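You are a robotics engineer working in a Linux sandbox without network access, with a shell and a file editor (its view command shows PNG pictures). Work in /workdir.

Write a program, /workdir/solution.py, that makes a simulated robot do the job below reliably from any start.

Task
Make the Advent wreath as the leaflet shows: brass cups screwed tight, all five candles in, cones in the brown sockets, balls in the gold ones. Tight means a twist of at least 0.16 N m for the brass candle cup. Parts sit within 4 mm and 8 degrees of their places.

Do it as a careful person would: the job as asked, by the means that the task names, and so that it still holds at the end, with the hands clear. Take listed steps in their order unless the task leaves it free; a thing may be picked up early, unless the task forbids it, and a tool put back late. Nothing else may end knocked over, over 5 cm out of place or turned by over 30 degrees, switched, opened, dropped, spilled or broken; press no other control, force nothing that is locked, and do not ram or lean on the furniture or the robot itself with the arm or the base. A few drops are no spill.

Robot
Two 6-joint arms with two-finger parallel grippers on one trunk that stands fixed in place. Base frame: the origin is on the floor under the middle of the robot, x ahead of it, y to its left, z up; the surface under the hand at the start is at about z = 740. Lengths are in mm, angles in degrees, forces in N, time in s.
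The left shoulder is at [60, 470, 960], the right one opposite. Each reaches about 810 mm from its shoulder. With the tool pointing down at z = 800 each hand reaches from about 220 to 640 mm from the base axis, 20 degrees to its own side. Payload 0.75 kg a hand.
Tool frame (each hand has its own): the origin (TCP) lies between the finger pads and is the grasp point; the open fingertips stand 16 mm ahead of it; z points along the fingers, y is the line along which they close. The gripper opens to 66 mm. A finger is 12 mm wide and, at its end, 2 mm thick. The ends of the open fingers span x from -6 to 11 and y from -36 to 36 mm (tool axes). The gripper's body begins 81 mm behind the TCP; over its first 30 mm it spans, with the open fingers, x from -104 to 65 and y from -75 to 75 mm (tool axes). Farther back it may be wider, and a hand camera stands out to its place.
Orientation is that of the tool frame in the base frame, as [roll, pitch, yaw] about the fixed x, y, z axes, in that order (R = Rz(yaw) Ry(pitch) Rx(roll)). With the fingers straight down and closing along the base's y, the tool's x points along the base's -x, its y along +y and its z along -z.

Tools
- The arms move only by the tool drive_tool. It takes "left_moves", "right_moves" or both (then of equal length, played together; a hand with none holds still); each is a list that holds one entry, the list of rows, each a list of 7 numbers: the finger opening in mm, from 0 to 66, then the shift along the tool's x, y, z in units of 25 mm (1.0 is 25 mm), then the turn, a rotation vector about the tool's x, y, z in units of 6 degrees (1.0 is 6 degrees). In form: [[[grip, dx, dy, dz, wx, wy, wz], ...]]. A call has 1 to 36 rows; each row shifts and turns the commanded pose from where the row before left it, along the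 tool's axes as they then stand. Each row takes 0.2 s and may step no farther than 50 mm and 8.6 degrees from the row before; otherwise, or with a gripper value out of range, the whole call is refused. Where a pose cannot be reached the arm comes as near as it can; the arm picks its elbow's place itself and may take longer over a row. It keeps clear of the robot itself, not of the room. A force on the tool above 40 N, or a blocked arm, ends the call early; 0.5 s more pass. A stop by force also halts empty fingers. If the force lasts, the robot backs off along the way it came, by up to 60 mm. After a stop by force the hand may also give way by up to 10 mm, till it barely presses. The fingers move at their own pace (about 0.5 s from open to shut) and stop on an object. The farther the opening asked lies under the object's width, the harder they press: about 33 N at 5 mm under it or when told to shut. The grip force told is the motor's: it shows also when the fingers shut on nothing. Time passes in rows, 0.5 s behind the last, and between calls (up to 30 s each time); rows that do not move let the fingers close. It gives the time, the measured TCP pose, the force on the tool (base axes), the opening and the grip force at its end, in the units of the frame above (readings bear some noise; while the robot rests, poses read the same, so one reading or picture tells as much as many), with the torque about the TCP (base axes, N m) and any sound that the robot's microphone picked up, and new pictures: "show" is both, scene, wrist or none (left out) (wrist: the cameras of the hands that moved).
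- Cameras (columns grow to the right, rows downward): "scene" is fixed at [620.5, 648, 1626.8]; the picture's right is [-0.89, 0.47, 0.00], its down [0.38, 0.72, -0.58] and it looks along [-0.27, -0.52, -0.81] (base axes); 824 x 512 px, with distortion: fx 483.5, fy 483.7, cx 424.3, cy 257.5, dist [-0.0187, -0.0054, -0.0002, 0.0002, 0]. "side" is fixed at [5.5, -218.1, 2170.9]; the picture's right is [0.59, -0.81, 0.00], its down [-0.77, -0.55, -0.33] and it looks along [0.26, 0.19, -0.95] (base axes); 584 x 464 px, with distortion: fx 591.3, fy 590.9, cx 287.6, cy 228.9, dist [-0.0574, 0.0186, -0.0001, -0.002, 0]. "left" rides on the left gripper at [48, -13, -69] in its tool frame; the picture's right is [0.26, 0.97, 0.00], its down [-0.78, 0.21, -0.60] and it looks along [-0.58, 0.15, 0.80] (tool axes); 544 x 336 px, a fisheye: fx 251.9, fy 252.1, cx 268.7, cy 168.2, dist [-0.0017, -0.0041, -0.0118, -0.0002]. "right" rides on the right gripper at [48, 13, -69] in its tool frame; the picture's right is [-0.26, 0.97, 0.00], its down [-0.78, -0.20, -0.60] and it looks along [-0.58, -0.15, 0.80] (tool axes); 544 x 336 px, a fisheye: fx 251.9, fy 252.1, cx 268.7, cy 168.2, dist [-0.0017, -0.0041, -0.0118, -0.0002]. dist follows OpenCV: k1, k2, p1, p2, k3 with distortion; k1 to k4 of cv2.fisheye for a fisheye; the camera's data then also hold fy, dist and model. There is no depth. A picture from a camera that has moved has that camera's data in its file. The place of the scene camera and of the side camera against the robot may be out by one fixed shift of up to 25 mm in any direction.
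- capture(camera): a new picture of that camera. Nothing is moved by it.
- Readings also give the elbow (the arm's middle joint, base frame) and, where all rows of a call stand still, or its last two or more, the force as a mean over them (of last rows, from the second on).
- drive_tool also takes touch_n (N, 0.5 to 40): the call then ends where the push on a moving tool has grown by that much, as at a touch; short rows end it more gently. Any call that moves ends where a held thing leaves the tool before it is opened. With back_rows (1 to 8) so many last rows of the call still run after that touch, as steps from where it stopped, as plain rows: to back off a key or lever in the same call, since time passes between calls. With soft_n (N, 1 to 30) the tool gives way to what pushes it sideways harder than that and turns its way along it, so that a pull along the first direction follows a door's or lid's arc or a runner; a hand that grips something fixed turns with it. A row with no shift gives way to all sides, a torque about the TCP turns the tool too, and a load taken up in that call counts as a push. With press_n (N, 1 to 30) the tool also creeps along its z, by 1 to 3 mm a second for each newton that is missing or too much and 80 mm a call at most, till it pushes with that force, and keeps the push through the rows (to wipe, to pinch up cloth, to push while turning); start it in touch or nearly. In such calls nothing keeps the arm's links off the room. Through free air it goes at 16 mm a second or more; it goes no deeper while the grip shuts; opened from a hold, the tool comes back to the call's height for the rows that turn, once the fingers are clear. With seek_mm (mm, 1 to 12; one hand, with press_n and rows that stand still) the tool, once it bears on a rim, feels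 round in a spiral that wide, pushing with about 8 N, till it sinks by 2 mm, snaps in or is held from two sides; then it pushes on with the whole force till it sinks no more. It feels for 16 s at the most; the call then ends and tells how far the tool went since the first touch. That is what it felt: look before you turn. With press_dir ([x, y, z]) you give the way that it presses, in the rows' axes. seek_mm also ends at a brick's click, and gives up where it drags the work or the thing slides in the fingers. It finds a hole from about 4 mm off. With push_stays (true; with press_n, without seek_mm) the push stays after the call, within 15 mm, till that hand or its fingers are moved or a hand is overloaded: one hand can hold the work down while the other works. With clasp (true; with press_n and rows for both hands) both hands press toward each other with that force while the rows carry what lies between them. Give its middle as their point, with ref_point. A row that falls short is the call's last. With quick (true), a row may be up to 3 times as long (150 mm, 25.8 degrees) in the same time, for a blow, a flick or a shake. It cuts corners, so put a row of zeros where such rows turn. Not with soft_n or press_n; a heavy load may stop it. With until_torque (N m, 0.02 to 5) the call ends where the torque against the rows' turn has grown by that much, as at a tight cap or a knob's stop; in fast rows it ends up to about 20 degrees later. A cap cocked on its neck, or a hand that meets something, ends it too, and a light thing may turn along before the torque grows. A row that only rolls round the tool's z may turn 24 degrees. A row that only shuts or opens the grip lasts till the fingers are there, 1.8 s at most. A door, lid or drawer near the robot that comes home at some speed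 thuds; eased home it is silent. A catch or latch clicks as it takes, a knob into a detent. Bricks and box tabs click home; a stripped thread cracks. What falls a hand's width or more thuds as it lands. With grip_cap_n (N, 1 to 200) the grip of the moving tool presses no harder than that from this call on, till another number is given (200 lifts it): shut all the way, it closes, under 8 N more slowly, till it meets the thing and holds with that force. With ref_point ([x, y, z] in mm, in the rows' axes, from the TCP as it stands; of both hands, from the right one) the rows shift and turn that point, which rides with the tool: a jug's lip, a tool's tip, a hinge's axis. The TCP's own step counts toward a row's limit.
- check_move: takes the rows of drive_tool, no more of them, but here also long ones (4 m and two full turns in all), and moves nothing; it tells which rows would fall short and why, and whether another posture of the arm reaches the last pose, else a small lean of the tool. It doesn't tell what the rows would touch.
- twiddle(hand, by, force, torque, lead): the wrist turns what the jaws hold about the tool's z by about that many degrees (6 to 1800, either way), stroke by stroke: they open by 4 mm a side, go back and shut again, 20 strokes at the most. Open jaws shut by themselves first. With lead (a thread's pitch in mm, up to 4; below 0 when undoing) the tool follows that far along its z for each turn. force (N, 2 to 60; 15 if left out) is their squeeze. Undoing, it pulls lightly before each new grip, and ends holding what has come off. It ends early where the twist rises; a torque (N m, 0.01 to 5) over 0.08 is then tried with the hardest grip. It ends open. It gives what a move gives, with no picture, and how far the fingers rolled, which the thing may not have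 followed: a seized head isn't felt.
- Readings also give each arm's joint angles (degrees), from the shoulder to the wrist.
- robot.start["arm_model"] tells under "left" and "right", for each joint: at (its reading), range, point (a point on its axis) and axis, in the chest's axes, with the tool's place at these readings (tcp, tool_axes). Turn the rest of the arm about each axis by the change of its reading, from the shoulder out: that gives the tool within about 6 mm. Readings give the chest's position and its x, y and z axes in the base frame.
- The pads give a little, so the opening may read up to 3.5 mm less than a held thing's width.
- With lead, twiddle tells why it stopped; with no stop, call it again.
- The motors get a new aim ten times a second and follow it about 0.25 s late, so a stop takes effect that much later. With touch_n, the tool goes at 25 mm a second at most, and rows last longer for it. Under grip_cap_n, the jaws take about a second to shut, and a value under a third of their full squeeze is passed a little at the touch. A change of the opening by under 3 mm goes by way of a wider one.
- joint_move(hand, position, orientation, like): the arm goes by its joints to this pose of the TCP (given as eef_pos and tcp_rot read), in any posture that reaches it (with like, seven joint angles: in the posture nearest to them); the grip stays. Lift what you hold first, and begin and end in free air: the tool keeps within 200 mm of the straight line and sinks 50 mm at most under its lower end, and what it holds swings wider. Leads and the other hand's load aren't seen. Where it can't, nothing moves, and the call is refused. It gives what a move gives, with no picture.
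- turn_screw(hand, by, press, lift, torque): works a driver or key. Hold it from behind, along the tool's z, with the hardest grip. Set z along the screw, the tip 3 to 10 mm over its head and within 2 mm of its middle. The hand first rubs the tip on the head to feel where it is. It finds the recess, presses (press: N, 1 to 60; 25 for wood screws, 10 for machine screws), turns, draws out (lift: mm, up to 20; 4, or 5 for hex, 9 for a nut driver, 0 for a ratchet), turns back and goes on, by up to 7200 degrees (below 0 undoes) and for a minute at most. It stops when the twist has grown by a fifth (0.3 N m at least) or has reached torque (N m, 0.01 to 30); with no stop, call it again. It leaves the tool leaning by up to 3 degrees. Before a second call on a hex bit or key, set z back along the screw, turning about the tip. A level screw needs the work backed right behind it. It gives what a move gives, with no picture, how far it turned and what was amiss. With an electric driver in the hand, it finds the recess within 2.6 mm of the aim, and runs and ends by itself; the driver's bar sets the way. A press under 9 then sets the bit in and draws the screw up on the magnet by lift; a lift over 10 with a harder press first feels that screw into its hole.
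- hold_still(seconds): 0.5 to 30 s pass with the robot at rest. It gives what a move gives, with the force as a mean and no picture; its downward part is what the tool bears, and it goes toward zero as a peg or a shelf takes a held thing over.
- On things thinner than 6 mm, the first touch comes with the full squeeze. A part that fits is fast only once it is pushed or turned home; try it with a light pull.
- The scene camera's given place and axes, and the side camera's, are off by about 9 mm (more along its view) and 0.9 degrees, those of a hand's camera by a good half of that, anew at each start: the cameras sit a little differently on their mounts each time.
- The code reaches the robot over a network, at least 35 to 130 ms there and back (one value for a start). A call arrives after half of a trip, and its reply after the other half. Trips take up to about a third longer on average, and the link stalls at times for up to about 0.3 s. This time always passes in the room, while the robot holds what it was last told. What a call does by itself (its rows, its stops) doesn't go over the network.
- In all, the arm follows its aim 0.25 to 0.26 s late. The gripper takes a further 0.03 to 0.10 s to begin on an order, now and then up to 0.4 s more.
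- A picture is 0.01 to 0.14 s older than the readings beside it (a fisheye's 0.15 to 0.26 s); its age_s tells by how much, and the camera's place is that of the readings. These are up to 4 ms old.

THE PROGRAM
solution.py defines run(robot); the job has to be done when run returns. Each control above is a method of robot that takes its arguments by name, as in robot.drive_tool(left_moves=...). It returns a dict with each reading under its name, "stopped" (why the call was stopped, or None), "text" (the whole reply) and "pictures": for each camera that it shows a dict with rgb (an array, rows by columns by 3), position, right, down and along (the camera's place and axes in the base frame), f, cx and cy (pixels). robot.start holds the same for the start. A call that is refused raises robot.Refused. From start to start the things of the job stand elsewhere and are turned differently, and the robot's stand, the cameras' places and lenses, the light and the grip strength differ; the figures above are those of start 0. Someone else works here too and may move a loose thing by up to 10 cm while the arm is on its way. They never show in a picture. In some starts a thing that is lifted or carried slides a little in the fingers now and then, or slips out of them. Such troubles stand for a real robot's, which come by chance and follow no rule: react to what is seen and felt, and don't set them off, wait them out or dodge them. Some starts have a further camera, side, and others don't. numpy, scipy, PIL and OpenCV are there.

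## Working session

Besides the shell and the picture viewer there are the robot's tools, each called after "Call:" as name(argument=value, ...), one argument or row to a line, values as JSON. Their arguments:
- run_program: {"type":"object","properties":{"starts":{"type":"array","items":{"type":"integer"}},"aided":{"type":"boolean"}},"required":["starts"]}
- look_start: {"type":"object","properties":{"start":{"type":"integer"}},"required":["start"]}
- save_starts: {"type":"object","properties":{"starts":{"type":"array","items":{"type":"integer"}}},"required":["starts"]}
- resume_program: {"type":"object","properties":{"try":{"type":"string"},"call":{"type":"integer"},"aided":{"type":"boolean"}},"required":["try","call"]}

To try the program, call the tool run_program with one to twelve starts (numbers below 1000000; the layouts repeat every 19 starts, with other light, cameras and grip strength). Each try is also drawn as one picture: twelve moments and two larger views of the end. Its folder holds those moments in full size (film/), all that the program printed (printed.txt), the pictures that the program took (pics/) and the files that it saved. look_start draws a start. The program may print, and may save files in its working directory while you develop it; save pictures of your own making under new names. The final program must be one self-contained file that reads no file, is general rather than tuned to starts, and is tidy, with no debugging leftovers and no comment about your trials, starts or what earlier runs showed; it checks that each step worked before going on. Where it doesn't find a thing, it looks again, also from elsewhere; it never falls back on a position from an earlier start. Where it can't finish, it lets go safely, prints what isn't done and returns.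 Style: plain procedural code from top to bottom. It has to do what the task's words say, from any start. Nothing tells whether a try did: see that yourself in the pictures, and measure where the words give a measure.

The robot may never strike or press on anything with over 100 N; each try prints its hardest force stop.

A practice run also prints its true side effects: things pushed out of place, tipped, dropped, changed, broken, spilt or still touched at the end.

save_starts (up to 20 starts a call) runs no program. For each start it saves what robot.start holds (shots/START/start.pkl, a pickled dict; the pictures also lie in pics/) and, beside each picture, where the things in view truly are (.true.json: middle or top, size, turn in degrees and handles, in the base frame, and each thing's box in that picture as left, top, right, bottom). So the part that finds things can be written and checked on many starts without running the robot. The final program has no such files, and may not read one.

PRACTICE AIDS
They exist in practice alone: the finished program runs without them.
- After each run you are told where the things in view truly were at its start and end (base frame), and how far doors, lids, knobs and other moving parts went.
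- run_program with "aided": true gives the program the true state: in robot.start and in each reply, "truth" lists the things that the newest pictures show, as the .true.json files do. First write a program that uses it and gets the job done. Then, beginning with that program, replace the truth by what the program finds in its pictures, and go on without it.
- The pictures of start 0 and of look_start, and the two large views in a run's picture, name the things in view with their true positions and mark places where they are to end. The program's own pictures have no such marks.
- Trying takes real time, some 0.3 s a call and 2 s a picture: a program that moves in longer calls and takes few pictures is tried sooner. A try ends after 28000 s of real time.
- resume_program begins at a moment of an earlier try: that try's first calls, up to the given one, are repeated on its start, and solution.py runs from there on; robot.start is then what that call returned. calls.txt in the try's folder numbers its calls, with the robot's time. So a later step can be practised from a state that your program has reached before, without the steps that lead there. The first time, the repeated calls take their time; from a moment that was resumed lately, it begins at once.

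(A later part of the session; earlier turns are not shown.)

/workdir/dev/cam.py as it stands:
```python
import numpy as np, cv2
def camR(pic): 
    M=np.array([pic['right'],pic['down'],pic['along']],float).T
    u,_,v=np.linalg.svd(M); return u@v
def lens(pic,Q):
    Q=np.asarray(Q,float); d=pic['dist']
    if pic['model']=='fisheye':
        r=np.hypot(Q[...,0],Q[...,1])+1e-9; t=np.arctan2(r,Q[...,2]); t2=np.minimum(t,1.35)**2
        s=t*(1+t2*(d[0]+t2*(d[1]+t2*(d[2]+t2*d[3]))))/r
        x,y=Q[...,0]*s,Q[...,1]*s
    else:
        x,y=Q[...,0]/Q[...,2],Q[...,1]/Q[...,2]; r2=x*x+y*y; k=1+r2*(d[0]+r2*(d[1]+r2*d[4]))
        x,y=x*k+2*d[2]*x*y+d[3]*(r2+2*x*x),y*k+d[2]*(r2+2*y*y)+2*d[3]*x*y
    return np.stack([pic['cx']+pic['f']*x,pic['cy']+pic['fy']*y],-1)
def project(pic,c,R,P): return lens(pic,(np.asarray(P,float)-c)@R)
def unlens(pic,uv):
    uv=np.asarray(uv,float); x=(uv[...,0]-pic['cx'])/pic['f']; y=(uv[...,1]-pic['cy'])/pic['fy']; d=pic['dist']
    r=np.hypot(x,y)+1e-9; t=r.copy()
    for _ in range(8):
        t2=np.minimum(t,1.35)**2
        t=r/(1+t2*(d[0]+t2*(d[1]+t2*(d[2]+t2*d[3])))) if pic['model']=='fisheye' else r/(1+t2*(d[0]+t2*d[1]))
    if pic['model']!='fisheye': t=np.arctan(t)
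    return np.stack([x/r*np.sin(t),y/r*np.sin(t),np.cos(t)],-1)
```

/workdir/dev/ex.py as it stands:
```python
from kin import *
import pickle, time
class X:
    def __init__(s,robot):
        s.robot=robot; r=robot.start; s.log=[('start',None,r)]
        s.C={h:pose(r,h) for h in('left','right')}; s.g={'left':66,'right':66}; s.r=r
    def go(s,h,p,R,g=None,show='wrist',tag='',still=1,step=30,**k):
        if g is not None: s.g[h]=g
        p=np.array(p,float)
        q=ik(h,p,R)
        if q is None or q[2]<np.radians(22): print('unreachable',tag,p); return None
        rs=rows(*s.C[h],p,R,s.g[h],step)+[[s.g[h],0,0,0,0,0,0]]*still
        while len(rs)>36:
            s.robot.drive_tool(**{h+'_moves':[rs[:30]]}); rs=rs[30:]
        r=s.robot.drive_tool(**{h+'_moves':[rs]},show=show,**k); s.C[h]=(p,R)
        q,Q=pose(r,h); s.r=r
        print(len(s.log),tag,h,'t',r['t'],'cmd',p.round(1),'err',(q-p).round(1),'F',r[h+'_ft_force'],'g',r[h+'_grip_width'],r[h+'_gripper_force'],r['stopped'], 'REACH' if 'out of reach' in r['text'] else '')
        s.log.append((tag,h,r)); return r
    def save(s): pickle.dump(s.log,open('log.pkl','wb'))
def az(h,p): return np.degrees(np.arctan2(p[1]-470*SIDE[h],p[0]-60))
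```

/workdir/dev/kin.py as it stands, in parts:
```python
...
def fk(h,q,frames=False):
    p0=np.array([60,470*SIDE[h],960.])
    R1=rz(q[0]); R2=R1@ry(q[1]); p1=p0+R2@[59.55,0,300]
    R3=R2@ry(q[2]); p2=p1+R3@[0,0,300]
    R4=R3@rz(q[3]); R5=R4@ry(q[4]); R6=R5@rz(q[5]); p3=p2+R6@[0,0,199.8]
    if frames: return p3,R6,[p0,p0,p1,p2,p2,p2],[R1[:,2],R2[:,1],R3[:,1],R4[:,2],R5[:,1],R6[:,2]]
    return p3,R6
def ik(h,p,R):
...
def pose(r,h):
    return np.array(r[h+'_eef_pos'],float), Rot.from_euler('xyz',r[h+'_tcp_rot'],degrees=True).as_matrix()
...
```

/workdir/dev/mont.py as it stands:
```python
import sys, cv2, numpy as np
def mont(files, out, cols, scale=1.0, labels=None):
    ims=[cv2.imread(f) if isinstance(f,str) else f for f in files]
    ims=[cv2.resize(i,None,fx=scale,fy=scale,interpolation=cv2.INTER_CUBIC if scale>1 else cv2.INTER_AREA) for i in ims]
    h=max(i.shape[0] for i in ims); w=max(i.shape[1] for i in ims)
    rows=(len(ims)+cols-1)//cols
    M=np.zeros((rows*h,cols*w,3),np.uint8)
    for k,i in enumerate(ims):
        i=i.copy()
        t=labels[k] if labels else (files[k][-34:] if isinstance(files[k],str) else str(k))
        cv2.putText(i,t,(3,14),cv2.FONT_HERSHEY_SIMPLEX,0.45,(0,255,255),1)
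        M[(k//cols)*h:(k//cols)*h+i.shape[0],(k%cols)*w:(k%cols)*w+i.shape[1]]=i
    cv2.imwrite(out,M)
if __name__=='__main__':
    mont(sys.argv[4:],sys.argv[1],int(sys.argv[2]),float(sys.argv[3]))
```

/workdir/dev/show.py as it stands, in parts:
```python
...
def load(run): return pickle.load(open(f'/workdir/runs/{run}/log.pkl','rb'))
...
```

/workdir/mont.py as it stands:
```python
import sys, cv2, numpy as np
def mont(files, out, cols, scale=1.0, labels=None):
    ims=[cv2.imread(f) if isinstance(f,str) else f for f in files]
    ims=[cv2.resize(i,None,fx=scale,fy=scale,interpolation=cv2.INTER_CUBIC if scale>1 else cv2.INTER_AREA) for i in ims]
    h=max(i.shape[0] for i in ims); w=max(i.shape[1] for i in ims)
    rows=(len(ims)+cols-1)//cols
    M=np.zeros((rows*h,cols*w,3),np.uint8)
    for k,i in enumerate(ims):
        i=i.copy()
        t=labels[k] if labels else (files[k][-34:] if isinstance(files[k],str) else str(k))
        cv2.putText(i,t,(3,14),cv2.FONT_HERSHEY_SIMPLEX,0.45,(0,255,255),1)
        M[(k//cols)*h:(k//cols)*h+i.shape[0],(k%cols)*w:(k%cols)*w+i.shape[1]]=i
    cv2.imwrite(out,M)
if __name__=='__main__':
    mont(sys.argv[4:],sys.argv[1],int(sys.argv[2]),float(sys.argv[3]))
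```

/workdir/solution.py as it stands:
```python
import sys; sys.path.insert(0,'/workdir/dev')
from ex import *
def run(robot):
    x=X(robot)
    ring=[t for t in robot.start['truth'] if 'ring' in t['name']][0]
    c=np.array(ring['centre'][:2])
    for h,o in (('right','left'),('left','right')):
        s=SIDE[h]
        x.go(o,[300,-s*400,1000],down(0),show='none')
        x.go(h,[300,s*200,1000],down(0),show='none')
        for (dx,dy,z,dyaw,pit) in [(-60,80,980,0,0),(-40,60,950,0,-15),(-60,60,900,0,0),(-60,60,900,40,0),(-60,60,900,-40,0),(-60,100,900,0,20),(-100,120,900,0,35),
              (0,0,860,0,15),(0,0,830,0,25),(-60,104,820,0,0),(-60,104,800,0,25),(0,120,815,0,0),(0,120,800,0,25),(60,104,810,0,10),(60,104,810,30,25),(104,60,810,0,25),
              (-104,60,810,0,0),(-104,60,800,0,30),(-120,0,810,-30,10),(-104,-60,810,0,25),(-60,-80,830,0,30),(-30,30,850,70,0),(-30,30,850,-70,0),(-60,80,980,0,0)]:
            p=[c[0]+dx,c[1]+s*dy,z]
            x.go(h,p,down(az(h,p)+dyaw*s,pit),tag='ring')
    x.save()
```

```bash
cd /workdir/dev; python3 - <<'E'
from kin import *
import pickle
np.set_printoptions(suppress=True,linewidth=200,precision=2)
L=pickle.load(open('../runs/003_start0/log.pkl','rb'))
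X=[];Y=[]
for tag,C,r in L[1:]:
    q=ik('right',*pose(r,'right')); dq=np.degrees(q-ik('right',*C))
    p,R,o,ax=fk('right',q,True)
    tau=[ax[j]@(np.cross(p-o[j],r['right_ft_force'])/1000+r['right_wrist_torque']) for j in range(6)]
    X.append(dq);Y.append(tau)
X=np.array(X);Y=np.array(Y)
for j in range(6):
    k=np.polyfit(X[:,j],Y[:,j],1); print(j,k,np.std(np.polyval(k,X[:,j])-Y[:,j]))
E
cat > p1_base.py <<'E'
"""Assemble the Advent wreath in the leaflet's order: cups, pillar, cones, balls, red candles.

Lengths are in mm. Each arm first calibrates itself and its camera against the ring;
after that every grasp and insertion is aimed by fitting outlines in the wrist pictures.
"""
import cv2
import numpy as np
from scipy.optimize import least_squares
from scipy.spatial.transform import Rotation

# ---------------------------------------------------------------- geometry

TABLE = 740.0
UP = np.array([0.0, 0.0, 1.0])
SIDE = {"left": 1.0, "right": -1.0}
OTHER = {"left": "right", "right": "left"}
UPPER_ARM, ELBOW_STEP, FOREARM, HAND_LENGTH = 300.0, 59.55, 300.0, 199.8
JOINT_LOW = np.radians([-170, -100, 24, -170, -100, -170])
JOINT_HIGH = np.radians([170, 67, 172, 170, 122, 170])
OPEN = 66.0

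ARM = {}      # per hand: readings, command, calibration, what it holds
WORLD = {}    # the robot and all that is known about the table


class Trouble(Exception):
    """A step did not work; the caller may look again and retry."""


def unit(v):
    return v / (np.linalg.norm(v, axis=-1, keepdims=True) + 1e-12)


def rot_y(a):
    c, s = np.cos(a), np.sin(a)
    return np.array([[c, 0, s], [0, 1, 0], [-s, 0, c]])


def rot_z(a):
    c, s = np.cos(a), np.sin(a)
    return np.array([[c, -s, 0], [s, c, 0], [0, 0, 1]])


def from_vector(v):
    return cv2.Rodrigues(np.asarray(v, float))[0]


def to_vector(R):
    return Rotation.from_matrix(R).as_rotvec()


def pointing(yaw, pitch=0.0):
    """Tool axes: fingers down, leaning forward by pitch toward the direction yaw (degrees)."""
    return rot_z(np.radians(yaw)) @ rot_y(np.radians(180.0 - pitch))


def shoulder(hand):
    return np.array([60.0, 470.0 * SIDE[hand], 960.0])


def bearing(hand, point):
    d = np.asarray(point, float)[:2] - shoulder(hand)[:2]
    return np.degrees(np.arctan2(d[1], d[0]))


def chain(hand, q):
    """Tool place and axes, and each joint's place and axis."""
    R1 = rot_z(q[0])
    R2 = R1 @ rot_y(q[1])
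    R3 = R2 @ rot_y(q[2])
    R4 = R3 @ rot_z(q[3])
    R5 = R4 @ rot_y(q[4])
    R6 = R5 @ rot_z(q[5])
    base = shoulder(hand)
    elbow = base + R2 @ [ELBOW_STEP, 0, UPPER_ARM]
    wrist = elbow + FOREARM * R3[:, 2]
    places = np.array([base, base, elbow, wrist, wrist, wrist])
    axes = np.array([UP, R2[:, 1], R3[:, 1], R4[:, 2], R5[:, 1], R6[:, 2]])
    return wrist + HAND_LENGTH * R6[:, 2], R6, places, axes


def forward(hand, q):
    return chain(hand, q)[:2]


def jacobian(hand, q, point=None):
    p, _, places, axes = chain(hand, q)
    return np.vstack([np.cross(axes, (p if point is None else point) - places).T, axes.T])


def inverse(hand, p, R):
    """Joint angles for a tool pose (elbow up, wrist bent down), or None if out of reach."""
    w = p - HAND_LENGTH * R[:, 2] - shoulder(hand)
    reach = np.hypot(w[0], w[1])
    link, step = np.hypot(ELBOW_STEP, UPPER_ARM), np.arctan2(ELBOW_STEP, UPPER_ARM)
    cosine = (w @ w - link ** 2 - FOREARM ** 2) / (2 * link * FOREARM)
    if abs(cosine) > 1:
        return None
    bend = np.arccos(cosine)
    waist = np.arctan2(w[1], w[0])
    lean = np.arctan2(reach, w[2]) - np.arctan2(FOREARM * np.sin(bend), link + FOREARM * np.cos(bend)) - step
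    M = (rot_z(waist) @ rot_y(lean + bend + step)).T @ R
    return np.array([waist, lean, bend + step, np.arctan2(M[1, 2], M[0, 2]),
                     np.arccos(np.clip(M[2, 2], -1, 1)), np.arctan2(M[2, 1], -M[2, 0])])


def joints_for(hand, p, R):
    """The motor angles that truly put the tool at this pose, or None if the arm cannot."""
    q = inverse(hand, np.asarray(p, float), R)
    if q is None:
        return None
    q = q - ARM[hand]["offset"]
    return q if np.all(q > JOINT_LOW) and np.all(q < JOINT_HIGH) else None

E
cat > p2_motion.py <<'E'

# ---------------------------------------------------------------- motion

# Joint friction: a joint comes to rest this far behind its command, plus a steady droop.
LAG = np.radians([0.28, 0.70, 0.45, 0.12, 0.20, 0.30])
DROOP = np.radians([0.0, 0.35, -0.10, 0.0, 0.15, 0.0])


def read_pose(reply, hand):
    return (np.array(reply[hand + "_eef_pos"], float),
            Rotation.from_euler("xyz", reply[hand + "_tcp_rot"], degrees=True).as_matrix())


def note(reply):
    """Take over a reply's readings; the finely read tool pose sharpens the joint angles."""
    for hand, arm in ARM.items():
        if hand + "_eef_pos" not in reply:
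            continue
        s = -SIDE[hand]
        q = np.radians(np.array(reply[hand + "_joint angles"], float)[[0, 1, 3, 4, 5, 6]]) * [s, 1, 1, s, 1, s]
        p, R = read_pose(reply, hand)
        p0, R0 = forward(hand, q)
        weight = np.array([10.0] * 3 + [1200.0] * 3)
        J = jacobian(hand, q) * weight[:, None]
        error = np.r_[p - p0, to_vector(R @ R0.T)] * weight
        arm["q"] = q + np.linalg.solve(J.T @ J + 600.0 ** 2 * np.eye(6), J.T @ error)
        arm["p"], arm["R"] = forward(hand, arm["q"] + arm["offset"])
        arm["width"] = reply[hand + "_grip_width"]
        arm["squeeze"] = reply[hand + "_gripper_force"]
        arm["force"] = np.array(reply[hand + "_ft_force"], float)
    return reply


def assume_command(hand):
    """After a move that ended by itself, take the command to lie where the arm is."""
    ARM[hand]["command"] = ARM[hand]["q"] - DROOP
    ARM[hand]["exact"] = False


def drive(hand, path, grip=None, rest=0, **options):
    """Play a list of joint commands as rows of the drive tool."""
    arm = ARM[hand]
    if grip is not None:
        arm["grip"] = float(np.clip(grip, 0, OPEN))
    p0, R0 = forward(hand, arm["command"])
    rows = []
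    for q in path:
        p1, R1 = forward(hand, q)
        turn = to_vector(R0.T @ R1)
        n = int(max(np.linalg.norm(p1 - p0) / 45, np.degrees(np.linalg.norm(turn)) / 8)) + 1
        for k in range(n):
            shift = (R0 @ from_vector(turn * k / n)).T @ (p1 - p0) / n
            rows.append([arm["grip"], *(shift / 25).tolist(), *(np.degrees(turn) / n / 6).tolist()])
        p0, R0 = p1, R1
    rows += [[arm["grip"], 0, 0, 0, 0, 0, 0]] * rest
    while rows:
        reply = note(WORLD["robot"].drive_tool(**{hand + "_moves": [rows[:36]]}, **options))
        rows = rows[36:]
        if reply["stopped"] or "out of reach" in reply["text"]:
            assume_command(hand)
            return reply["stopped"] or "out of reach"
    if len(path):
        arm["command"] = np.array(path[-1])
    return None


def follow(hand, path, grip=None, **options):
    """Move the joints through these angles, leading each by its friction lag."""
    arm = ARM[hand]
    lead = np.clip(arm["command"] + DROOP - arm["q"], -LAG, LAG)
    commands, last = [], arm["q"]
    for q in path:
        moving = np.abs(q - last) > np.radians(0.04)
        lead = np.where(moving, np.sign(q - last) * LAG, lead)
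        last = np.where(moving, q, last)
        commands.append(q + lead - DROOP)
    return drive(hand, commands, grip, **options)


def line(hand, start, end, step=30.0):
    """Joint angles along a straight line between two tool poses, or None if out of reach."""
    (p0, R0), (p1, R1) = start, end
    turn = to_vector(R0.T @ R1)
    n = int(max(np.linalg.norm(p1 - p0) / step, np.degrees(np.linalg.norm(turn)) / 6)) + 1
    path = [joints_for(hand, p0 + (p1 - p0) * k / n, R0 @ from_vector(turn * k / n)) for k in range(1, n + 1)]
    return None if any(q is None for q in path) else path


def here(hand):
    return ARM[hand]["p"].copy(), ARM[hand]["R"].copy()


def move(hand, p, R, step=30.0, grip=None, **options):
    path = line(hand, here(hand), (np.asarray(p, float), R), step)
    if path is None:
        raise Trouble("the %s hand cannot reach %s" % (hand, np.round(p)))
    return follow(hand, path, grip, **options)


def settle(hand, p, R, tip=(0, 0, 0), across=0.6, height=1.5, tries=8):
    """Nudge the joints until a point of the tool lies where it would with the tool at p, R."""
    arm = ARM[hand]
    goal = joints_for(hand, p, R)
    if goal is None:
        raise Trouble("the %s hand cannot reach %s" % (hand, np.round(p)))
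    for _ in range(tries):
        point = arm["p"] + arm["R"] @ tip
        miss = p + R @ tip - point
        if np.hypot(miss[0], miss[1]) < across and abs(miss[2]) < height:
            return True
        J = jacobian(hand, arm["q"] + arm["offset"], point)[:3]
        step = goal - arm["q"]
        if np.linalg.norm(miss) < 3.0 and abs(miss[2]) < height and np.abs(step).max() < np.radians(1.2):
            free = [3, 4] if np.linalg.norm(J[:2, 3]) > 100 else [0, 4]
            step = np.zeros(6)
            step[free] = np.linalg.lstsq(J[:2, free], miss[:2], rcond=0.05)[0]
        lead = arm["command"] + DROOP - arm["q"]
        moving = np.abs(step) * np.maximum(np.linalg.norm(J, axis=0), 60) > 0.2
        lead = np.where(moving, np.sign(step) * np.maximum(np.sign(step) * lead, 0.8 * LAG), lead)
        if drive(hand, [arm["q"] + step * moving + lead - DROOP]):
            return False
    return False


def set_grip(hand, width, **options):
    return drive(hand, [], width, rest=1, **options)

E
```

```text
0 [ 0.34 -0.02] 0.2625101197813517
1 [0.6  0.06] 0.5525203134977276
2 [1.69 0.19] 0.5498823017043318
3 [0.43 0.01] 0.11927900164529649
4 [-1.    0.08] 0.6037314993938686
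5 [ 0.15 -0.  ] 0.03413143543035773
```

```bash
cd /workdir/dev; python3 - <<'E'
from fit0 import *
import pickle,cv2
from scipy.optimize import least_squares
np.set_printoptions(suppress=True,linewidth=200,precision=1)
L=pickle.load(open('../runs/002_start0/log.pkl','rb'))
rs=[r for r in L if 'right' in r.get('pictures',{}) and 'right_eef_pos' in r]
r=rs[-1]; pic=r['pictures']['right']; p,R=pose(r,'right')
c=np.array([47.17,12.58,-69.85])+[-3.87,-1.65,9.15]; Rc=Rot.from_rotvec([.17,-.18,.05],degrees=True).as_matrix()@R.T@camR(pic)
print([x['right_grip_width'] for x in rs[-3:]])
def ray(u,v): return Rc@unlens(pic,(np.array([u,v])+.5)/1.7-.5)
def tri(obs):
    def f(x): return np.concatenate([np.cross(ray(u,v),np.array([x[0],s*(w/2+x[1]),x[2]])-c) for s,w,u,v in obs])
    s=least_squares(f,[0,0,0]); return s.x,np.abs(s.fun).max()
print('A',tri([(-1,66,302,238),(1,66,612,163),(-1,30,378,787-571),(1,30,525,750-571)]))
print('B',tri([(-1,66,319,271),(1,66,614,205),(-1,30,392,826-571),(1,30,529,788-571)]))
for s,w,u,v in[(-1,66,281,568),(1,66,790,568),(-1,30,371,569),(1,30,653,569)]:
    d=ray(u,v); print('inner far',c+d*(s*w/2-c[1])/d[1])
ims=[cv2.resize((255*(x['pictures']['right']['rgb'][:,:,::-1]/255.)**.5).astype(np.uint8),None,fx=1.7,fy=1.7,interpolation=cv2.INTER_CUBIC) for x in (rs[-3],rs[-1])]
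cv2.imwrite('../v/m1.png',np.hstack(ims))
E
```

```text
[66.1, 0.2, 30.1]
A (array([ 8.6,  0.5, 17.3]), np.float64(0.2852767865596384))
B (array([ 0.2, -0.2, 15.7]), np.float64(0.8825618673719191))
inner far [-14.6 -33.  -45. ]
inner far [ -0.8  33.  -57.2]
inner far [-10.2 -15.  -45.3]
inner far [ 20.4  15.  -56. ]
```

View /workdir/v/m1.png

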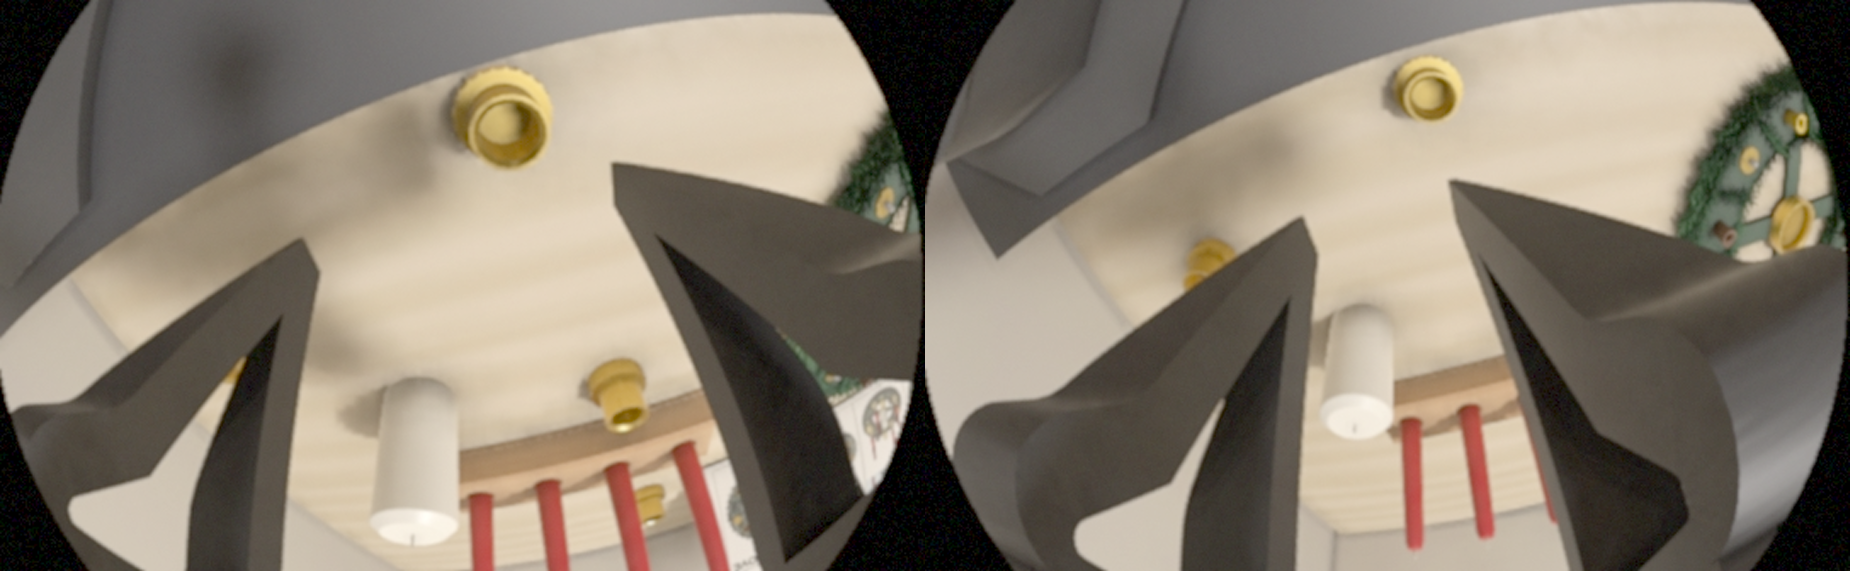

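```bash
cd /workdir/dev; cat > p3_vision.py <<'E'

# ---------------------------------------------------------------- pictures

# Corners of one finger: tool x, distance outward from its pad, tool z.
FINGER = np.array([(9, 0, 17.5), (-0.5, 0, 17), (9, 2, 17), (-0.5, 2, 17), (-15, 0, -45), (22, 0, -45),
                   (20, 16, -28), (-12, 16, -28), (22, 40, -45), (-20, 40, -45), (-22, 0, -80), (25, 0, -80),
                   (25, 42, -80), (-22, 42, -80)], float)


def project(view, points):
    """Fisheye pixel positions of points in the base frame."""
    Q = (np.asarray(points, float) - view["c"]) @ view["R"]
    r = np.hypot(Q[..., 0], Q[..., 1]) + 1e-9
    angle = np.arctan2(r, Q[..., 2])
    a2, d = np.minimum(angle, 1.35) ** 2, view["dist"]
    s = angle * (1 + a2 * (d[0] + a2 * (d[1] + a2 * (d[2] + a2 * d[3])))) / r
    return np.stack([view["cx"] + view["f"] * Q[..., 0] * s, view["cy"] + view["fy"] * Q[..., 1] * s], -1)


def sample(image, uv, border=cv2.BORDER_CONSTANT):
    uv = np.asarray(uv, np.float32)
    return cv2.remap(image, uv[..., 0], uv[..., 1], cv2.INTER_LINEAR, borderMode=border)


def ramp(x, low, high):
    return np.clip((x - low) / (high - low), 0, 1)


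def table_colour(rgb):
    """The wood's colour in this camera, as a reference for white balance and brightness."""
    x = rgb[::3, ::3].reshape(-1, 3).astype(float) + 1
    warm, yellow = np.log(x[:, 0] / x[:, 1]), np.log(x[:, 1] / x[:, 2])
    wood = (x[:, 1] > 60) & (warm > -0.03) & (warm < 0.4) & (yellow > 0.13) & (yellow < 0.6)
    return np.median(x[wood], 0) if wood.sum() > 100 else np.array([170.0, 148.0, 115.0])


def colour_maps(rgb, wood):
    """How much each pixel looks like each material, from 0 to 1."""
    x = cv2.GaussianBlur(rgb.astype(np.float32), (0, 0), 0.7) / np.float32(wood) + 0.05
    warm, yellow, light = np.log(x[..., 0] / x[..., 1]), np.log(x[..., 1] / x[..., 2]), x.mean(2)
    gold = ramp(yellow, 0.1, 0.45) * ramp(warm, -0.2, -0.05) * ramp(warm, 0.7, 0.45)
    green = ramp(warm, -0.12, -0.3)
    return {"gold": gold,
            "shiny": np.maximum(gold, ramp(light, 0.5, 0.9) * ramp(warm, -0.3, -0.15)),
            "brown": ramp(warm, -0.12, 0.18),
            "green": green * ramp(light, 0.9, 0.6),
            "dark": ramp(light, 0.5, 0.2),
            "cone": ramp(warm, 0.02, 0.16) * ramp(light, 0.7, 0.45) * ramp(yellow, 0.3, 0.12) * ramp(warm, 0.8, 0.6),
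            "red": ramp(warm, 0.45, 0.8),
            "white": ramp(yellow, -0.05, -0.13) * ramp(light, 0.35, 0.55)}


def paint(view, mask, points, value, grow=0):
    """Fill the picture of the convex hull of these points."""
    pairs = points[:, None] + (points[None] - points[:, None]) * np.linspace(0, 0.5, 5)[:, None, None, None]
    uv = project(view, pairs.reshape(-1, 3) if len(points) < 20 else points)
    hull = cv2.convexHull(np.clip(uv, -2000, 2000).round().astype(np.int32))
    cv2.fillConvexPoly(mask, hull, value)
    if grow:
        cv2.polylines(mask, [hull], True, value, 2 * grow)


def place_camera(view):
    """Set the camera's true pose, and what the fingers hide, from the arm's calibration."""
    arm = ARM[view["hand"]]
    view["tool"] = p, R = forward(view["hand"], view["q"] + arm["offset"])
    view["c"], view["R"] = p + R @ arm["camera"][0], R @ arm["camera"][1]
    rows, columns = view["image"].shape[:2]
    free = np.zeros((rows, columns), np.uint8)
    cv2.circle(free, (columns // 2, rows // 2), columns // 2 - 12, 1, -1)
    free[:3] = free[-3:] = 0
    for side in (1, -1):
        corners = FINGER * [1, side, 1] + [0, side * view["width"] / 2, 0]
        for part in (corners[:8], corners[4:]):
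            paint(view, free, p + part @ R.T, 0, grow=2)
    view["free"] = free
    return view


def make_view(hand, picture, q, width):
    view = {key: picture[key] for key in ("f", "fy", "cx", "cy", "dist")}
    view.update(hand=hand, q=q.copy(), width=width, image=picture["rgb"].astype(np.float32),
                maps=colour_maps(picture["rgb"], ARM[hand]["wood"]))
    return place_camera(view)


def look(hand):
    """A picture from the resting hand."""
    arm = ARM[hand]
    drive(hand, [], rest=1)
    picture = WORLD["robot"].capture(camera=hand)["pictures"][hand]
    return make_view(hand, picture, arm["q"], arm["width"])


# ---------------------------------------------------------------- outline fitting

def radial(a):
    return np.stack([np.cos(a), np.sin(a), 0 * a], -1)


def oriented(points, tangents, normals, eye):
    """For edge points, the outward directions square to both the edge and the line of sight."""
    outward = unit(np.cross(points - eye, tangents))
    return points, outward * np.sign((outward * normals).sum(1))[:, None]


def silhouette(profile, eye, step):
    """Outline of a body of revolution; its profile lists (radius, height) from the bottom up."""
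    profile = np.array(profile, float)
    away, toward = np.hypot(eye[0], eye[1]) + 1e-6, np.arctan2(eye[1], eye[0])
    d = np.diff(profile, axis=0)
    length = np.hypot(d[:, 0], d[:, 1])
    out, up = d[:, 1] / length, -d[:, 0] / length
    points, tangents, normals = [], [], []
    for i in range(len(d)):
        if abs(out[i]) > 1e-6:
            n = max(1, round(length[i] / step))
            r, z = (profile[i] + np.outer((np.arange(n) + 0.5) / n, d[i])).T
            cosine = (r - up[i] / out[i] * (eye[2] - z)) / away
            seen = np.abs(cosine) < 1
            for side in (1, -1):
                e = radial(toward + side * np.arccos(cosine[seen]))
                points.append(e * r[seen, None] + np.outer(z[seen], UP))
                tangents.append(e * d[i, 0] + d[i, 1] * UP)
                normals.append(e * out[i] + up[i] * UP)
        if i and d[i - 1, 0] * d[i, 1] > d[i - 1, 1] * d[i, 0]:
            r, z = profile[i]
            n = max(8, int(2 * np.pi * r / step))
            a = (np.arange(n) + 0.5) * 2 * np.pi / n
            facing = [out[k] * (away * np.cos(a) - r) + up[k] * (eye[2] - z) for k in (i - 1, i)]
            e = radial(a[facing[0] * facing[1] < 0] + toward)
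            points.append(e * r + z * UP)
            tangents.append(np.cross(UP, e))
            normals.append(e * (out[i] + out[i - 1]) + (up[i] + up[i - 1]) * UP)
    P, M = oriented(np.concatenate(points), np.concatenate(tangents), np.concatenate(normals), eye)
    outer = ~pierces(profile, eye, P + 0.3 * M)
    return P[outer], M[outer]


def pierces(profile, eye, points):
    """Whether the sight lines through these points meet the body of revolution."""
    profile = np.array(profile, float)
    slices = np.concatenate([profile[:-1] + np.diff(profile, axis=0) * s for s in (0, 0.25, 0.5, 0.75)])
    ray = points - eye
    reach = (slices[:, 1] - eye[2]) / np.where(np.abs(ray[:, 2:]) < 1e-6, 1e-6, ray[:, 2:])
    return ((np.hypot(eye[0] + reach * ray[:, :1], eye[1] + reach * ray[:, 1:2]) < slices[:, 0]) & (reach > 0)).any(1)


def circle(radius, z, eye, step):
    n = max(8, int(2 * np.pi * radius / step))
    e = radial(np.arange(n) * 2 * np.pi / n)
    return oriented(e * radius + z * UP, np.cross(UP, e), e, eye)


def tube(radius, bottom, top):
    return [(0, bottom), (radius, bottom), (radius, top), (0, top)]


def find_edges(view, material, uv, normal, span):
    """Along each normal: where the material ends (pixels from uv), and how clearly."""
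    t = np.arange(-span - 3, span + 3.01, 0.5)
    grid = uv[:, None] + normal[:, None] * t[:, None]
    colour = sample(view["image"], grid, cv2.BORDER_REPLICATE)
    total = np.pad(np.cumsum(sample(view["maps"][material], grid, cv2.BORDER_REPLICATE), 1), ((0, 0), (1, 0)))
    i = np.arange(6, len(t) - 6)
    drop = (total[:, i] - total[:, i - 5] - total[:, i + 6] + total[:, i + 1]) / 5
    rows = np.arange(len(uv))
    best = np.argmax(drop * (1 - 0.3 * (t[i] / span) ** 2), 1)
    window = colour[rows[:, None], best[:, None] + np.arange(13)]
    contrast = window[:, -3:].mean(1) - window[:, :3].mean(1)
    slope = np.maximum(0, (np.diff(window, axis=1) * contrast[:, None]).sum(2)) ** 2 + 1e-6
    return t[best + 6] + (slope * (np.arange(12) - 5.5) / 2).sum(1) / slope.sum(1), drop[rows, best]


def match_edges(view, edges, p, R, span):
    """Per visible edge point: its miss in pixels, its weight and the miss's rate with the pose."""
    parts = [e for e in edges((view["c"] - p) @ R) if len(e[0])]
    P = p + np.concatenate([e[0] for e in parts]) @ R.T
    M = np.concatenate([e[1] for e in parts]) @ R.T
    material = np.concatenate([[e[2]] * len(e[0]) for e in parts])
    label = np.concatenate([[e[3]] * len(e[0]) for e in parts])
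    uv = project(view, P)
    seen = sample(view["free"], uv[None])[0] > 0
    if "depth" in view:
        seen &= sample(view["depth"], uv[None].round())[0] > np.linalg.norm(P - view["c"], axis=1)
    P, M, material, label, uv = P[seen], M[seen], material[seen], label[seen], uv[seen]
    along = unit(project(view, P + 0.1 * unit(np.cross(M, P - view["c"]))) - uv)
    rate = (project(view, P + 0.1 * M) - uv) / 0.1
    rate -= along * (rate * along).sum(1)[:, None]
    miss, clear = np.zeros(len(P)), np.zeros(len(P))
    for name in set(material):
        m = material == name
        miss[m], clear[m] = find_edges(view, name, uv[m], unit(rate[m]), span)
    J = np.hstack([M, np.cross(P - p, M)]) * np.linalg.norm(rate, axis=1)[:, None]
    return miss, ramp(clear, 0.15, 0.45), J, label, uv


def doubt(place, turn):
    """Information matrix of a pose known to so many mm and degrees, per axis."""
    return np.diag(1 / np.r_[np.ones(3) * place, np.radians(np.ones(3) * turn)] ** 2)


def fit(views, edges, p, R, prior, spans=(10, 6, 4, 3), slack=1.0, centre=None):
    """Move a body until its edges lie on those in the pictures; slack is the model's roughness in pixels."""
    p0, R0 = (p, R) if centre is None else centre
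    for span in spans:
        miss, weight, J, label, uv = [np.concatenate(x) for x in zip(*[match_edges(v, edges, p, R, span) for v in views])]
        x, x0 = np.zeros(6), np.r_[p - p0, to_vector(R @ R0.T)]
        for k in range(5):
            scale = max(0.6 * slack, span / (2 + k))
            w = weight / (1 + ((miss - J @ x) / scale) ** 2) ** 2 / scale ** 2 / 4
            information = J.T @ (J * w[:, None])
            x = np.linalg.solve(information + prior, J.T @ (w * miss) - prior @ x0)
        p, R = p + x[:3], from_vector(x[3:]) @ R
    good = (np.abs(miss - J @ x) < 1.3 * slack) & (weight > 0.3)
    return {"p": p, "R": R, "good": good, "count": int(good.sum()), "share": good.sum() / (len(good) + 1),
            "label": label, "uv": uv, "information": information,
            "spread": np.sqrt(np.diag(np.linalg.inv(information + prior)))}

E
cat > p4_ring.py <<'E'

# ---------------------------------------------------------------- the ring

# Twelve places round the ring, 30 degrees apart: brown socket, gold socket, stud, and so on.
RING_RADIUS, SOCKET_TOP, WASHER_TOP = 122.0, 38.0, 21.5
PLACES = RING_RADIUS * radial(np.radians(30.0 * np.arange(12) - 15))
CENTRE = 12
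SOCKET, DISH = tube(7.4, 19.7, SOCKET_TOP), tube(30.8, 7.4, 22.4)


def ring_edges(eye):
    """The ring's own edges that nothing covers yet, in its frame (origin on the table)."""
    filled, edges = WORLD["filled"], []
    for k, place in enumerate(PLACES):
        local = eye - place
        step = np.linalg.norm(local - 30 * UP) / 84
        if k % 3 < 2:
            P, M = silhouette(SOCKET, local, step)
            edges.append((P + place, M, "shiny" if k % 3 else "brown", k))
        elif k not in filled:
            P, M = circle(11.0, WASHER_TOP, local, step)
            edges.append((P + place, M, "shiny", k))
    step = np.linalg.norm(eye) / 50
    edges.append((*silhouette(DISH, eye, step), "gold", CENTRE))
    for k in range(4):
        along, across = rot_z(k * np.pi / 2).T[:2]
        for out in (across, -across):
            top = eye @ out < 11.8
            P = np.outer(np.arange(38, 76, step), along) + 11.8 * out + 6.9 * top * UP
            P, M = oriented(P, along, out + (UP if top else -UP), eye)
            keep = ~pierces(DISH, eye, P)
            edges.append((P[keep], M[keep], "green", CENTRE + 1))
    return edges


def top_view(view, material, xs, ys, z):
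    """A material's map laid out on a level plane, and where the picture shows that plane."""
    X, Y = np.meshgrid(xs, ys, indexing="ij")
    uv = project(view, np.stack([X, Y, np.full_like(X, z)], -1))
    seen = sample(view["free"], uv).astype(np.float32)
    return sample(view["maps"][material], uv) * seen, seen


def search_ring(view):
    """Find the ring anywhere on the table in one picture from above; None if it is not there."""
    xs, ys = np.arange(100.0, 750, 3), np.arange(-450.0, 400, 3)
    green, seen = top_view(view, "green", xs, ys, TABLE + 20)
    r = np.hypot(*np.meshgrid(np.arange(-60, 61) * 3.0, np.arange(-60, 61) * 3.0))
    band, beside = (r > 95) & (r < 150), ((r > 40) & (r < 80)) | ((r > 165) & (r < 180))
    score = cv2.filter2D(green, -1, np.float32(band / band.sum() - beside / beside.sum()), borderType=cv2.BORDER_CONSTANT)
    i, j = np.unravel_index(np.argmax(score), score.shape)
    if score[i, j] < 0.15:
        return None
    maps = [cv2.GaussianBlur(top_view(view, m, xs, ys, TABLE + z)[0], (0, 0), 1.5)
            for m, z in (("brown", 32), ("gold", 30), ("gold", 22))]
    maps[0] = maps[0] - 2 * maps[1]
    guesses = []
    for yaw in np.radians(np.arange(-45, 45, 2.5)):
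        spots = PLACES @ rot_z(yaw).T / 3
        di, dj = np.meshgrid(np.arange(-6, 7), np.arange(-6, 7), indexing="ij")
        total = sum(sample(maps[k % 3], np.stack([j + dj + s[1], i + di + s[0]], -1)) for k, s in enumerate(spots))
        n = np.argmax(total)
        guesses.append((total.flat[n], yaw, xs[i] + 3 * di.flat[n], ys[j] + 3 * dj.flat[n]))
    fits = [fit([view], ring_edges, np.array([x, y, TABLE]), rot_z(yaw), doubt(12, 3), (8, 6, 4, 3, 3))
            for _, yaw, x, y in sorted(guesses, reverse=True)[:3]]
    best = max(fits, key=lambda f: f["count"])
    return best if best["share"] > 0.55 and best["count"] > 80 else None


def level(R):
    """The turn about the vertical that is nearest to these axes."""
    return rot_z(np.arctan2(R[1, 0] - R[0, 1], R[0, 0] + R[1, 1]))


def solve_calibration(hand, sightings):
    """Joint offsets, camera mount and ring pose that explain all sightings of the ring."""
    arm = ARM[hand]
    mount_p, mount_R = arm["mount"]
    ring_p, ring_R = WORLD["ring"]
    expected = np.r_[np.radians([0.7, 0.7, 0.7, 2.5, 2.5, 3.0]), [5.0] * 3, np.radians([0.6] * 3), 30, 30, 0.1]

    def ring_pose(x):
        return np.array([ring_p[0] + x[12], ring_p[1] + x[13], TABLE]), rot_z(x[14]) @ ring_R

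    def misfit(y):
        x = y * expected
        p1, R1 = ring_pose(x)
        camera_R = from_vector(x[9:12]) @ mount_R
        errors = [y]
        for q, seen_p, seen_R, weight in sightings:
            p, R = forward(hand, q + x[:6])
            c, C = p + R @ (mount_p + x[6:9]), R @ camera_R
            turn = C @ seen_R @ R1.T
            errors.append(weight @ np.r_[c + C @ seen_p - p1, (turn - turn.T)[[2, 0, 1], [1, 2, 0]] / 2])
        return np.concatenate(errors)

    x = least_squares(misfit, np.zeros(15), loss="soft_l1", f_scale=2.5, max_nfev=25).x * expected
    arm["offset"], arm["camera"] = x[:6], (mount_p + x[6:9], from_vector(x[9:12]) @ mount_R)
    arm["p"], arm["R"] = forward(hand, arm["q"] + arm["offset"])
    WORLD["ring"] = ring_pose(x)


def sighting(view, found):
    """The ring's pose in the camera's frame, with a weight that allows for the arm's play."""
    lever = np.eye(6)
    lever[:3, 3:] = np.cross(np.eye(3), found["p"] - view["c"]).T
    covariance = np.linalg.inv(found["information"] + doubt(50, 20)) + lever @ np.linalg.inv(doubt(0.4, 0.12)) @ lever.T
    weight = np.linalg.cholesky(np.linalg.inv(covariance)).T
    return view["q"], (found["p"] - view["c"]) @ view["R"], view["R"].T @ found["R"], weight


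def calibrate(hand):
    """Look at the ring from several postures and solve for the arm's and its camera's errors."""
    sightings = []
    # distance short of the ring's centre, height above the table, turn from the arm's bearing, pitch
    for back, height, turn, pitch in ((120, 230, 0, -8), (110, 190, 0, 0), (80, 170, -65, 0), (90, 140, -30, 20),
                                      (110, 130, 0, 35), (90, 140, 30, 20), (80, 170, 65, 0), (110, 130, 0, 0)):
        centre = WORLD["ring"][0]
        yaw = bearing(hand, centre)
        R = pointing(yaw + turn, pitch)
        p = centre - back * radial(np.radians(yaw)) + height * UP
        while joints_for(hand, p + 15 * radial(np.radians(yaw)), R) is None and np.linalg.norm(p - centre) < 400:
            p = p - 10 * radial(np.radians(yaw))
        move(hand, p, R, step=40)
        view = look(hand)
        found = fit([view], ring_edges, *WORLD["ring"], doubt(12, 3), (12, 8, 5, 3, 3)) if sightings else None
        if found is None or found["share"] < 0.6:
            found = search_ring(view)
        if found is None:
            continue
        if not sightings:
            WORLD["ring"] = np.r_[found["p"][:2], TABLE], level(found["R"])
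        sightings.append(sighting(view, found))
        solve_calibration(hand, sightings)
        DEBUG(hand, 'cal', view, found, np.degrees(ARM[hand]['offset']), ARM[hand]['camera'][0], WORLD['ring'][0])
    if len(sightings) < 5:
        raise Trouble("the %s hand did not see the ring well enough" % hand)


def begin(robot):
    start = robot.start
    WORLD.update(robot=robot, filled={}, things=[], ring=(np.array([400.0, -50.0, TABLE]), np.eye(3)))
    for hand in SIDE:
        picture = start["pictures"][hand]
        p, R = read_pose(start, hand)
        axes = Rotation.from_matrix(np.array([picture["right"], picture["down"], picture["along"]]).T).as_matrix()
        mount = R.T @ (np.array(picture["position"]) - p), R.T @ axes
        ARM[hand] = {"offset": np.zeros(6), "mount": mount, "camera": mount, "grip": OPEN, "held": None,
                     "wood": table_colour(picture["rgb"]), "exact": True}
    note(start)
    for arm in ARM.values():
        arm["command"] = arm["q"].copy()

E
cat > p9_debug.py <<'E'

# ---------------------------------------------------------------- debugging (not in the final program)
import pickle as _pickle, os as _os, time as _time
np.set_printoptions(suppress=True, linewidth=220, precision=2)
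_N = [0]
_LOG = [None]
def DEBUG(*args):
    import copy
    if _LOG[0] is None: _LOG[0] = open('debug.txt', 'a', buffering=1)
    out = []; view = None; fits = []
    for a in args:
        if isinstance(a, dict) and 'image' in a: view = a
        elif isinstance(a, dict) and 'good' in a:
            fits.append(a); out.append('[n%d s%.2f p%s sp%s]' % (a['count'], a['share'], a['p'].round(1), a['spread'][:3].round(1)))
        elif isinstance(a, (float, np.floating)): out.append('%.2f' % a)
        else: out.append(str(a))
    tag = ''
    if view is not None:
        if 'id' not in view:
            _N[0] += 1; view['id'] = _N[0]
        _os.makedirs('dbg', exist_ok=True)
        keep = {k: v for k, v in view.items() if k not in ('maps', 'free', 'depth', 'image')}
        keep['png'] = cv2.imencode('.png', view['image'].astype(np.uint8))[1]
        keep['fits'] = view['fits'] = view.get('fits', []) + [{k: f[k] for k in ('uv', 'good', 'p', 'R')} for f in fits]
        keep['ARM'] = copy.deepcopy(ARM); keep['WORLD'] = copy.deepcopy({k: v for k, v in WORLD.items() if k != 'robot'})
        keep['text'] = ' '.join(out)[:60]
        _pickle.dump(keep, open('dbg/%03d.pkl' % view['id'], 'wb')); tag = '#%d' % view['id']
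    rb = WORLD.get('robot')
    _LOG[0].write('c%d t%.0f %s %s\n' % (getattr(rb, 'n', 0), getattr(rb, 't', 0), tag, ' '.join(out)))

class Spy:
    def __init__(self, robot):
        self.robot = robot; self.start = robot.start; self.Refused = robot.Refused; self.n = 0; self.t = 0; self.truth = robot.start.get('truth')
        self.f = open('replies.txt', 'a', buffering=1)
    def __getattr__(self, name):
        fn = getattr(self.robot, name)
        def call(**k):
            r = fn(**k); self.n += 1; self.t = r.get('t', self.t); self.last = r
            if r.get('truth'): self.truth = r['truth']
            hand = k.get('hand') or ('left' if 'left_moves' in k else 'right')
            extra = [l for l in r['text'].split('\n') if not l.startswith(('t:', 'left_', 'right_', 'chest', 'taken')) and 'joints allow' not in l]
            if name != 'capture':
                self.f.write('c%d t%.1f %s %s %s pos%s F%s T%s g%s/%s %s %s\n' % (self.n, self.t, name, hand, {a: (len(b[0]) if a.endswith('moves') else b) for a, b in k.items() if a != 'hand'},
                    r.get(hand + '_eef_pos'), r.get(hand + '_ft_force'), r.get(hand + '_wrist_torque'), r.get(hand + '_grip_width'), r.get(hand + '_gripper_force'), r.get('stopped') or '', extra or ''))
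            return r
        return call
E
cat > build.py <<'E'
import sys,glob,os
os.chdir('/workdir/dev')
src=''.join(open(f).read() for f in sorted(glob.glob('p[1-9]_*.py')))
open('core.py','w').write(src)
if len(sys.argv)>1: src+='\n'+open(sys.argv[1]).read()
else: src=src.replace('def run(robot):','def _run(robot):')+'\ndef run(robot):\n    _run(Spy(robot))\n'
open('/workdir/solution.py','w').write(src)
E
cat > dv.py <<'E'
import sys,pickle,cv2,numpy as np,glob
import core; from core import *
from mont import mont
def rundir(r): return sorted(glob.glob(f'/workdir/runs/{r}*'))[0]
def getview(run,i,state=True):
    v=pickle.load(open(f'{rundir(run)}/dbg/{i:03d}.pkl','rb'))
    rgb=cv2.imdecode(v['png'],1)
    if state: ARM.update(v['ARM']); WORLD.update(v['WORLD'])
    v['image']=rgb.astype(np.float32); v['maps']=colour_maps(rgb,v['ARM'][v['hand']]['wood'])
    return place_camera(v) if state else v
def overlay(v,fits=(),s=2,mask=False,pts=None):
    im=cv2.resize(v['image'].astype(np.uint8)[:,:,::-1],None,fx=s,fy=s,interpolation=cv2.INTER_CUBIC)
    im=np.ascontiguousarray((255*(im/255.)**.7).astype(np.uint8))
    if mask:
        cs,_=cv2.findContours(cv2.resize(v['free'],None,fx=s,fy=s,interpolation=cv2.INTER_NEAREST),cv2.RETR_LIST,cv2.CHAIN_APPROX_NONE); cv2.drawContours(im,cs,-1,(255,0,255),1)
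    for F in fits:
        for p,g in zip(F['uv'],F['good']): cv2.circle(im,tuple(int(x) for x in np.round((p+.5)*s-.5)),1,(255,255,0) if g else (0,0,255),-1)
    if pts is not None:
        for p in project(v,pts): cv2.circle(im,tuple(int(x) for x in np.round((p+.5)*s-.5)),1,(0,255,0),-1)
    return im
if __name__=='__main__':
    run,cols,s=sys.argv[1],int(sys.argv[2]),float(sys.argv[3]); ims=[];lab=[]
    for a in sys.argv[4:]:
        v=getview(run,int(a.rstrip('mr'))); ims.append(overlay(v,() if a.endswith('r') else v['fits'],s,a.endswith('m'))); lab.append(a+' '+v['text'][:30])
    mont(ims,'/workdir/v/m1.png',cols,1,lab)
E
cat > x1.py <<'E'
def run(robot):
    robot=Spy(robot); begin(robot)
    T=robot.start['truth']
    def park(h): move(h,[260,SIDE[h]*380,1020],pointing(-SIDE[h]*25),step=40)
    park('left'); calibrate('right'); move('right',[300,-200,1000],pointing(45)); park('right')
    calibrate('left')
    c=WORLD['ring'][0]
    move('left',[300,330,1000],pointing(-40)); move('left',[300,230,960],pointing(-90,50))
    move('right',[330,-30,930],pointing(0))
    for yaw,g in ((0,66),(0,20),(-45,66),(-90,66),(-90,20),(45,66),(90,66)):
        move('right',[330,-30,930],pointing(yaw),grip=g); drive('right',[],rest=3)
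        DEBUG('hand',yaw,g,look('left'))
    set_grip('right',66); park('right')
    def side(h,name,k,pitch,back,z,dyaw=0):
        p=np.array([t['centre'] for t in T if name in t['name']][k],float); yaw=bearing(h,p)+dyaw
        g=np.r_[p[:2]-back*radial(np.radians(yaw))[:2],z]; R=pointing(yaw,pitch)
        try:
            move(h,np.r_[g[:2],980],pointing(yaw,min(pitch,20)),step=40); move(h,g,R); DEBUG(name,p,look(h)); move(h,np.r_[g[:2],980],pointing(yaw,min(pitch,20)),step=40)
        except Trouble as e: DEBUG(e)
    side('left','ball',1,50,25,795); side('left','ball',1,25,10,800)
    side('left','cone',3,50,25,800); side('left','cone',3,25,10,800)
    side('right','cup',0,45,20,790,0); side('right','cup',0,10,15,800,0)
    side('right','pillar',0,40,60,810,0); side('right','red',0,40,40,900,0)
    move('right',[260,-250,980],pointing(60)); move('right',[260,-250,900],pointing(150)); DEBUG('platform',look('right'))
    move('right',[260,-150,900],pointing(150)); move('right',[330,-150,900],pointing(150)); DEBUG('platform',look('right'))
E
python3 build.py x1.py
```

```text
(no output)
```

Call:
run_program(
  starts=[0],
  aided=true,
)

```text
start 0: the program ran to its end; ended at 138 s after 116 calls; force stops 0; side effects: none; picture: runs/005_start0/film.png
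truly, at the start (base frame, mm): fir wreath ring middle [392.0, 12.0, 759.0], turned -179.0 degrees; red candle middle [483.0, -238.0, 821.0], turned -89.0 degrees; pine cone pick middle [226.0, 222.0, 775.0], turned 143.0 degrees; gold ball pick middle [571.0, 417.0, 774.0], turned 174.0 degrees; red candle middle [484.0, -294.0, 821.0], turned -89.0 degrees; pine cone pick middle [267.0, 460.0, 775.0], turned 140.0 degrees; gold ball pick middle [470.0, 220.0, 773.0], turned 137.0 degrees; red candle middle [485.0, -350.0, 821.0], turned -89.0 degrees; pine cone pick middle [430.0, 461.0, 775.0], turned 76.0 degrees; gold ball pick middle [491.0, 511.0, 774.0], turned 16.0 degrees; red candle middle [485.0, -406.0, 821.0], turned -89.0 degrees; pine cone pick middle [351.0, 249.0, 775.0], turned -166.0 degrees; gold ball pick middle [586.0, 323.0, 774.0], turned 10.0 degrees; white pillar candle middle [379.0, -416.0, 790.0], turned 177.0 degrees; brass candle cup middle [407.0, -284.0, 758.0], turned 174.0 degrees; brass candle cup middle [213.0, -312.0, 758.0], turned 160.0 degrees
truly, at the end (base frame, mm): fir wreath ring middle [392.0, 12.0, 759.0], turned -179.0 degrees; red candle middle [483.0, -238.0, 821.0], turned -89.0 degrees; pine cone pick middle [226.0, 222.0, 775.0], turned 143.0 degrees; gold ball pick middle [571.0, 417.0, 774.0], turned 174.0 degrees; red candle middle [484.0, -294.0, 821.0], turned -89.0 degrees; pine cone pick middle [267.0, 460.0, 775.0], turned 140.0 degrees; gold ball pick middle [470.0, 220.0, 773.0], turned 137.0 degrees; red candle middle [485.0, -350.0, 821.0], turned -89.0 degrees; pine cone pick middle [430.0, 461.0, 775.0], turned 76.0 degrees; gold ball pick middle [491.0, 511.0, 774.0], turned 16.0 degrees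; red candle middle [485.0, -406.0, 821.0], turned -89.0 degrees; pine cone pick middle [351.0, 249.0, 775.0], turned -166.0 degrees; gold ball pick middle [586.0, 323.0, 774.0], turned 10.0 degrees; white pillar candle middle [379.0, -416.0, 790.0], turned 177.0 degrees; brass candle cup middle [407.0, -284.0, 758.0], turned 174.0 degrees; brass candle cup middle [213.0, -312.0, 758.0], turned 160.0 degrees
```

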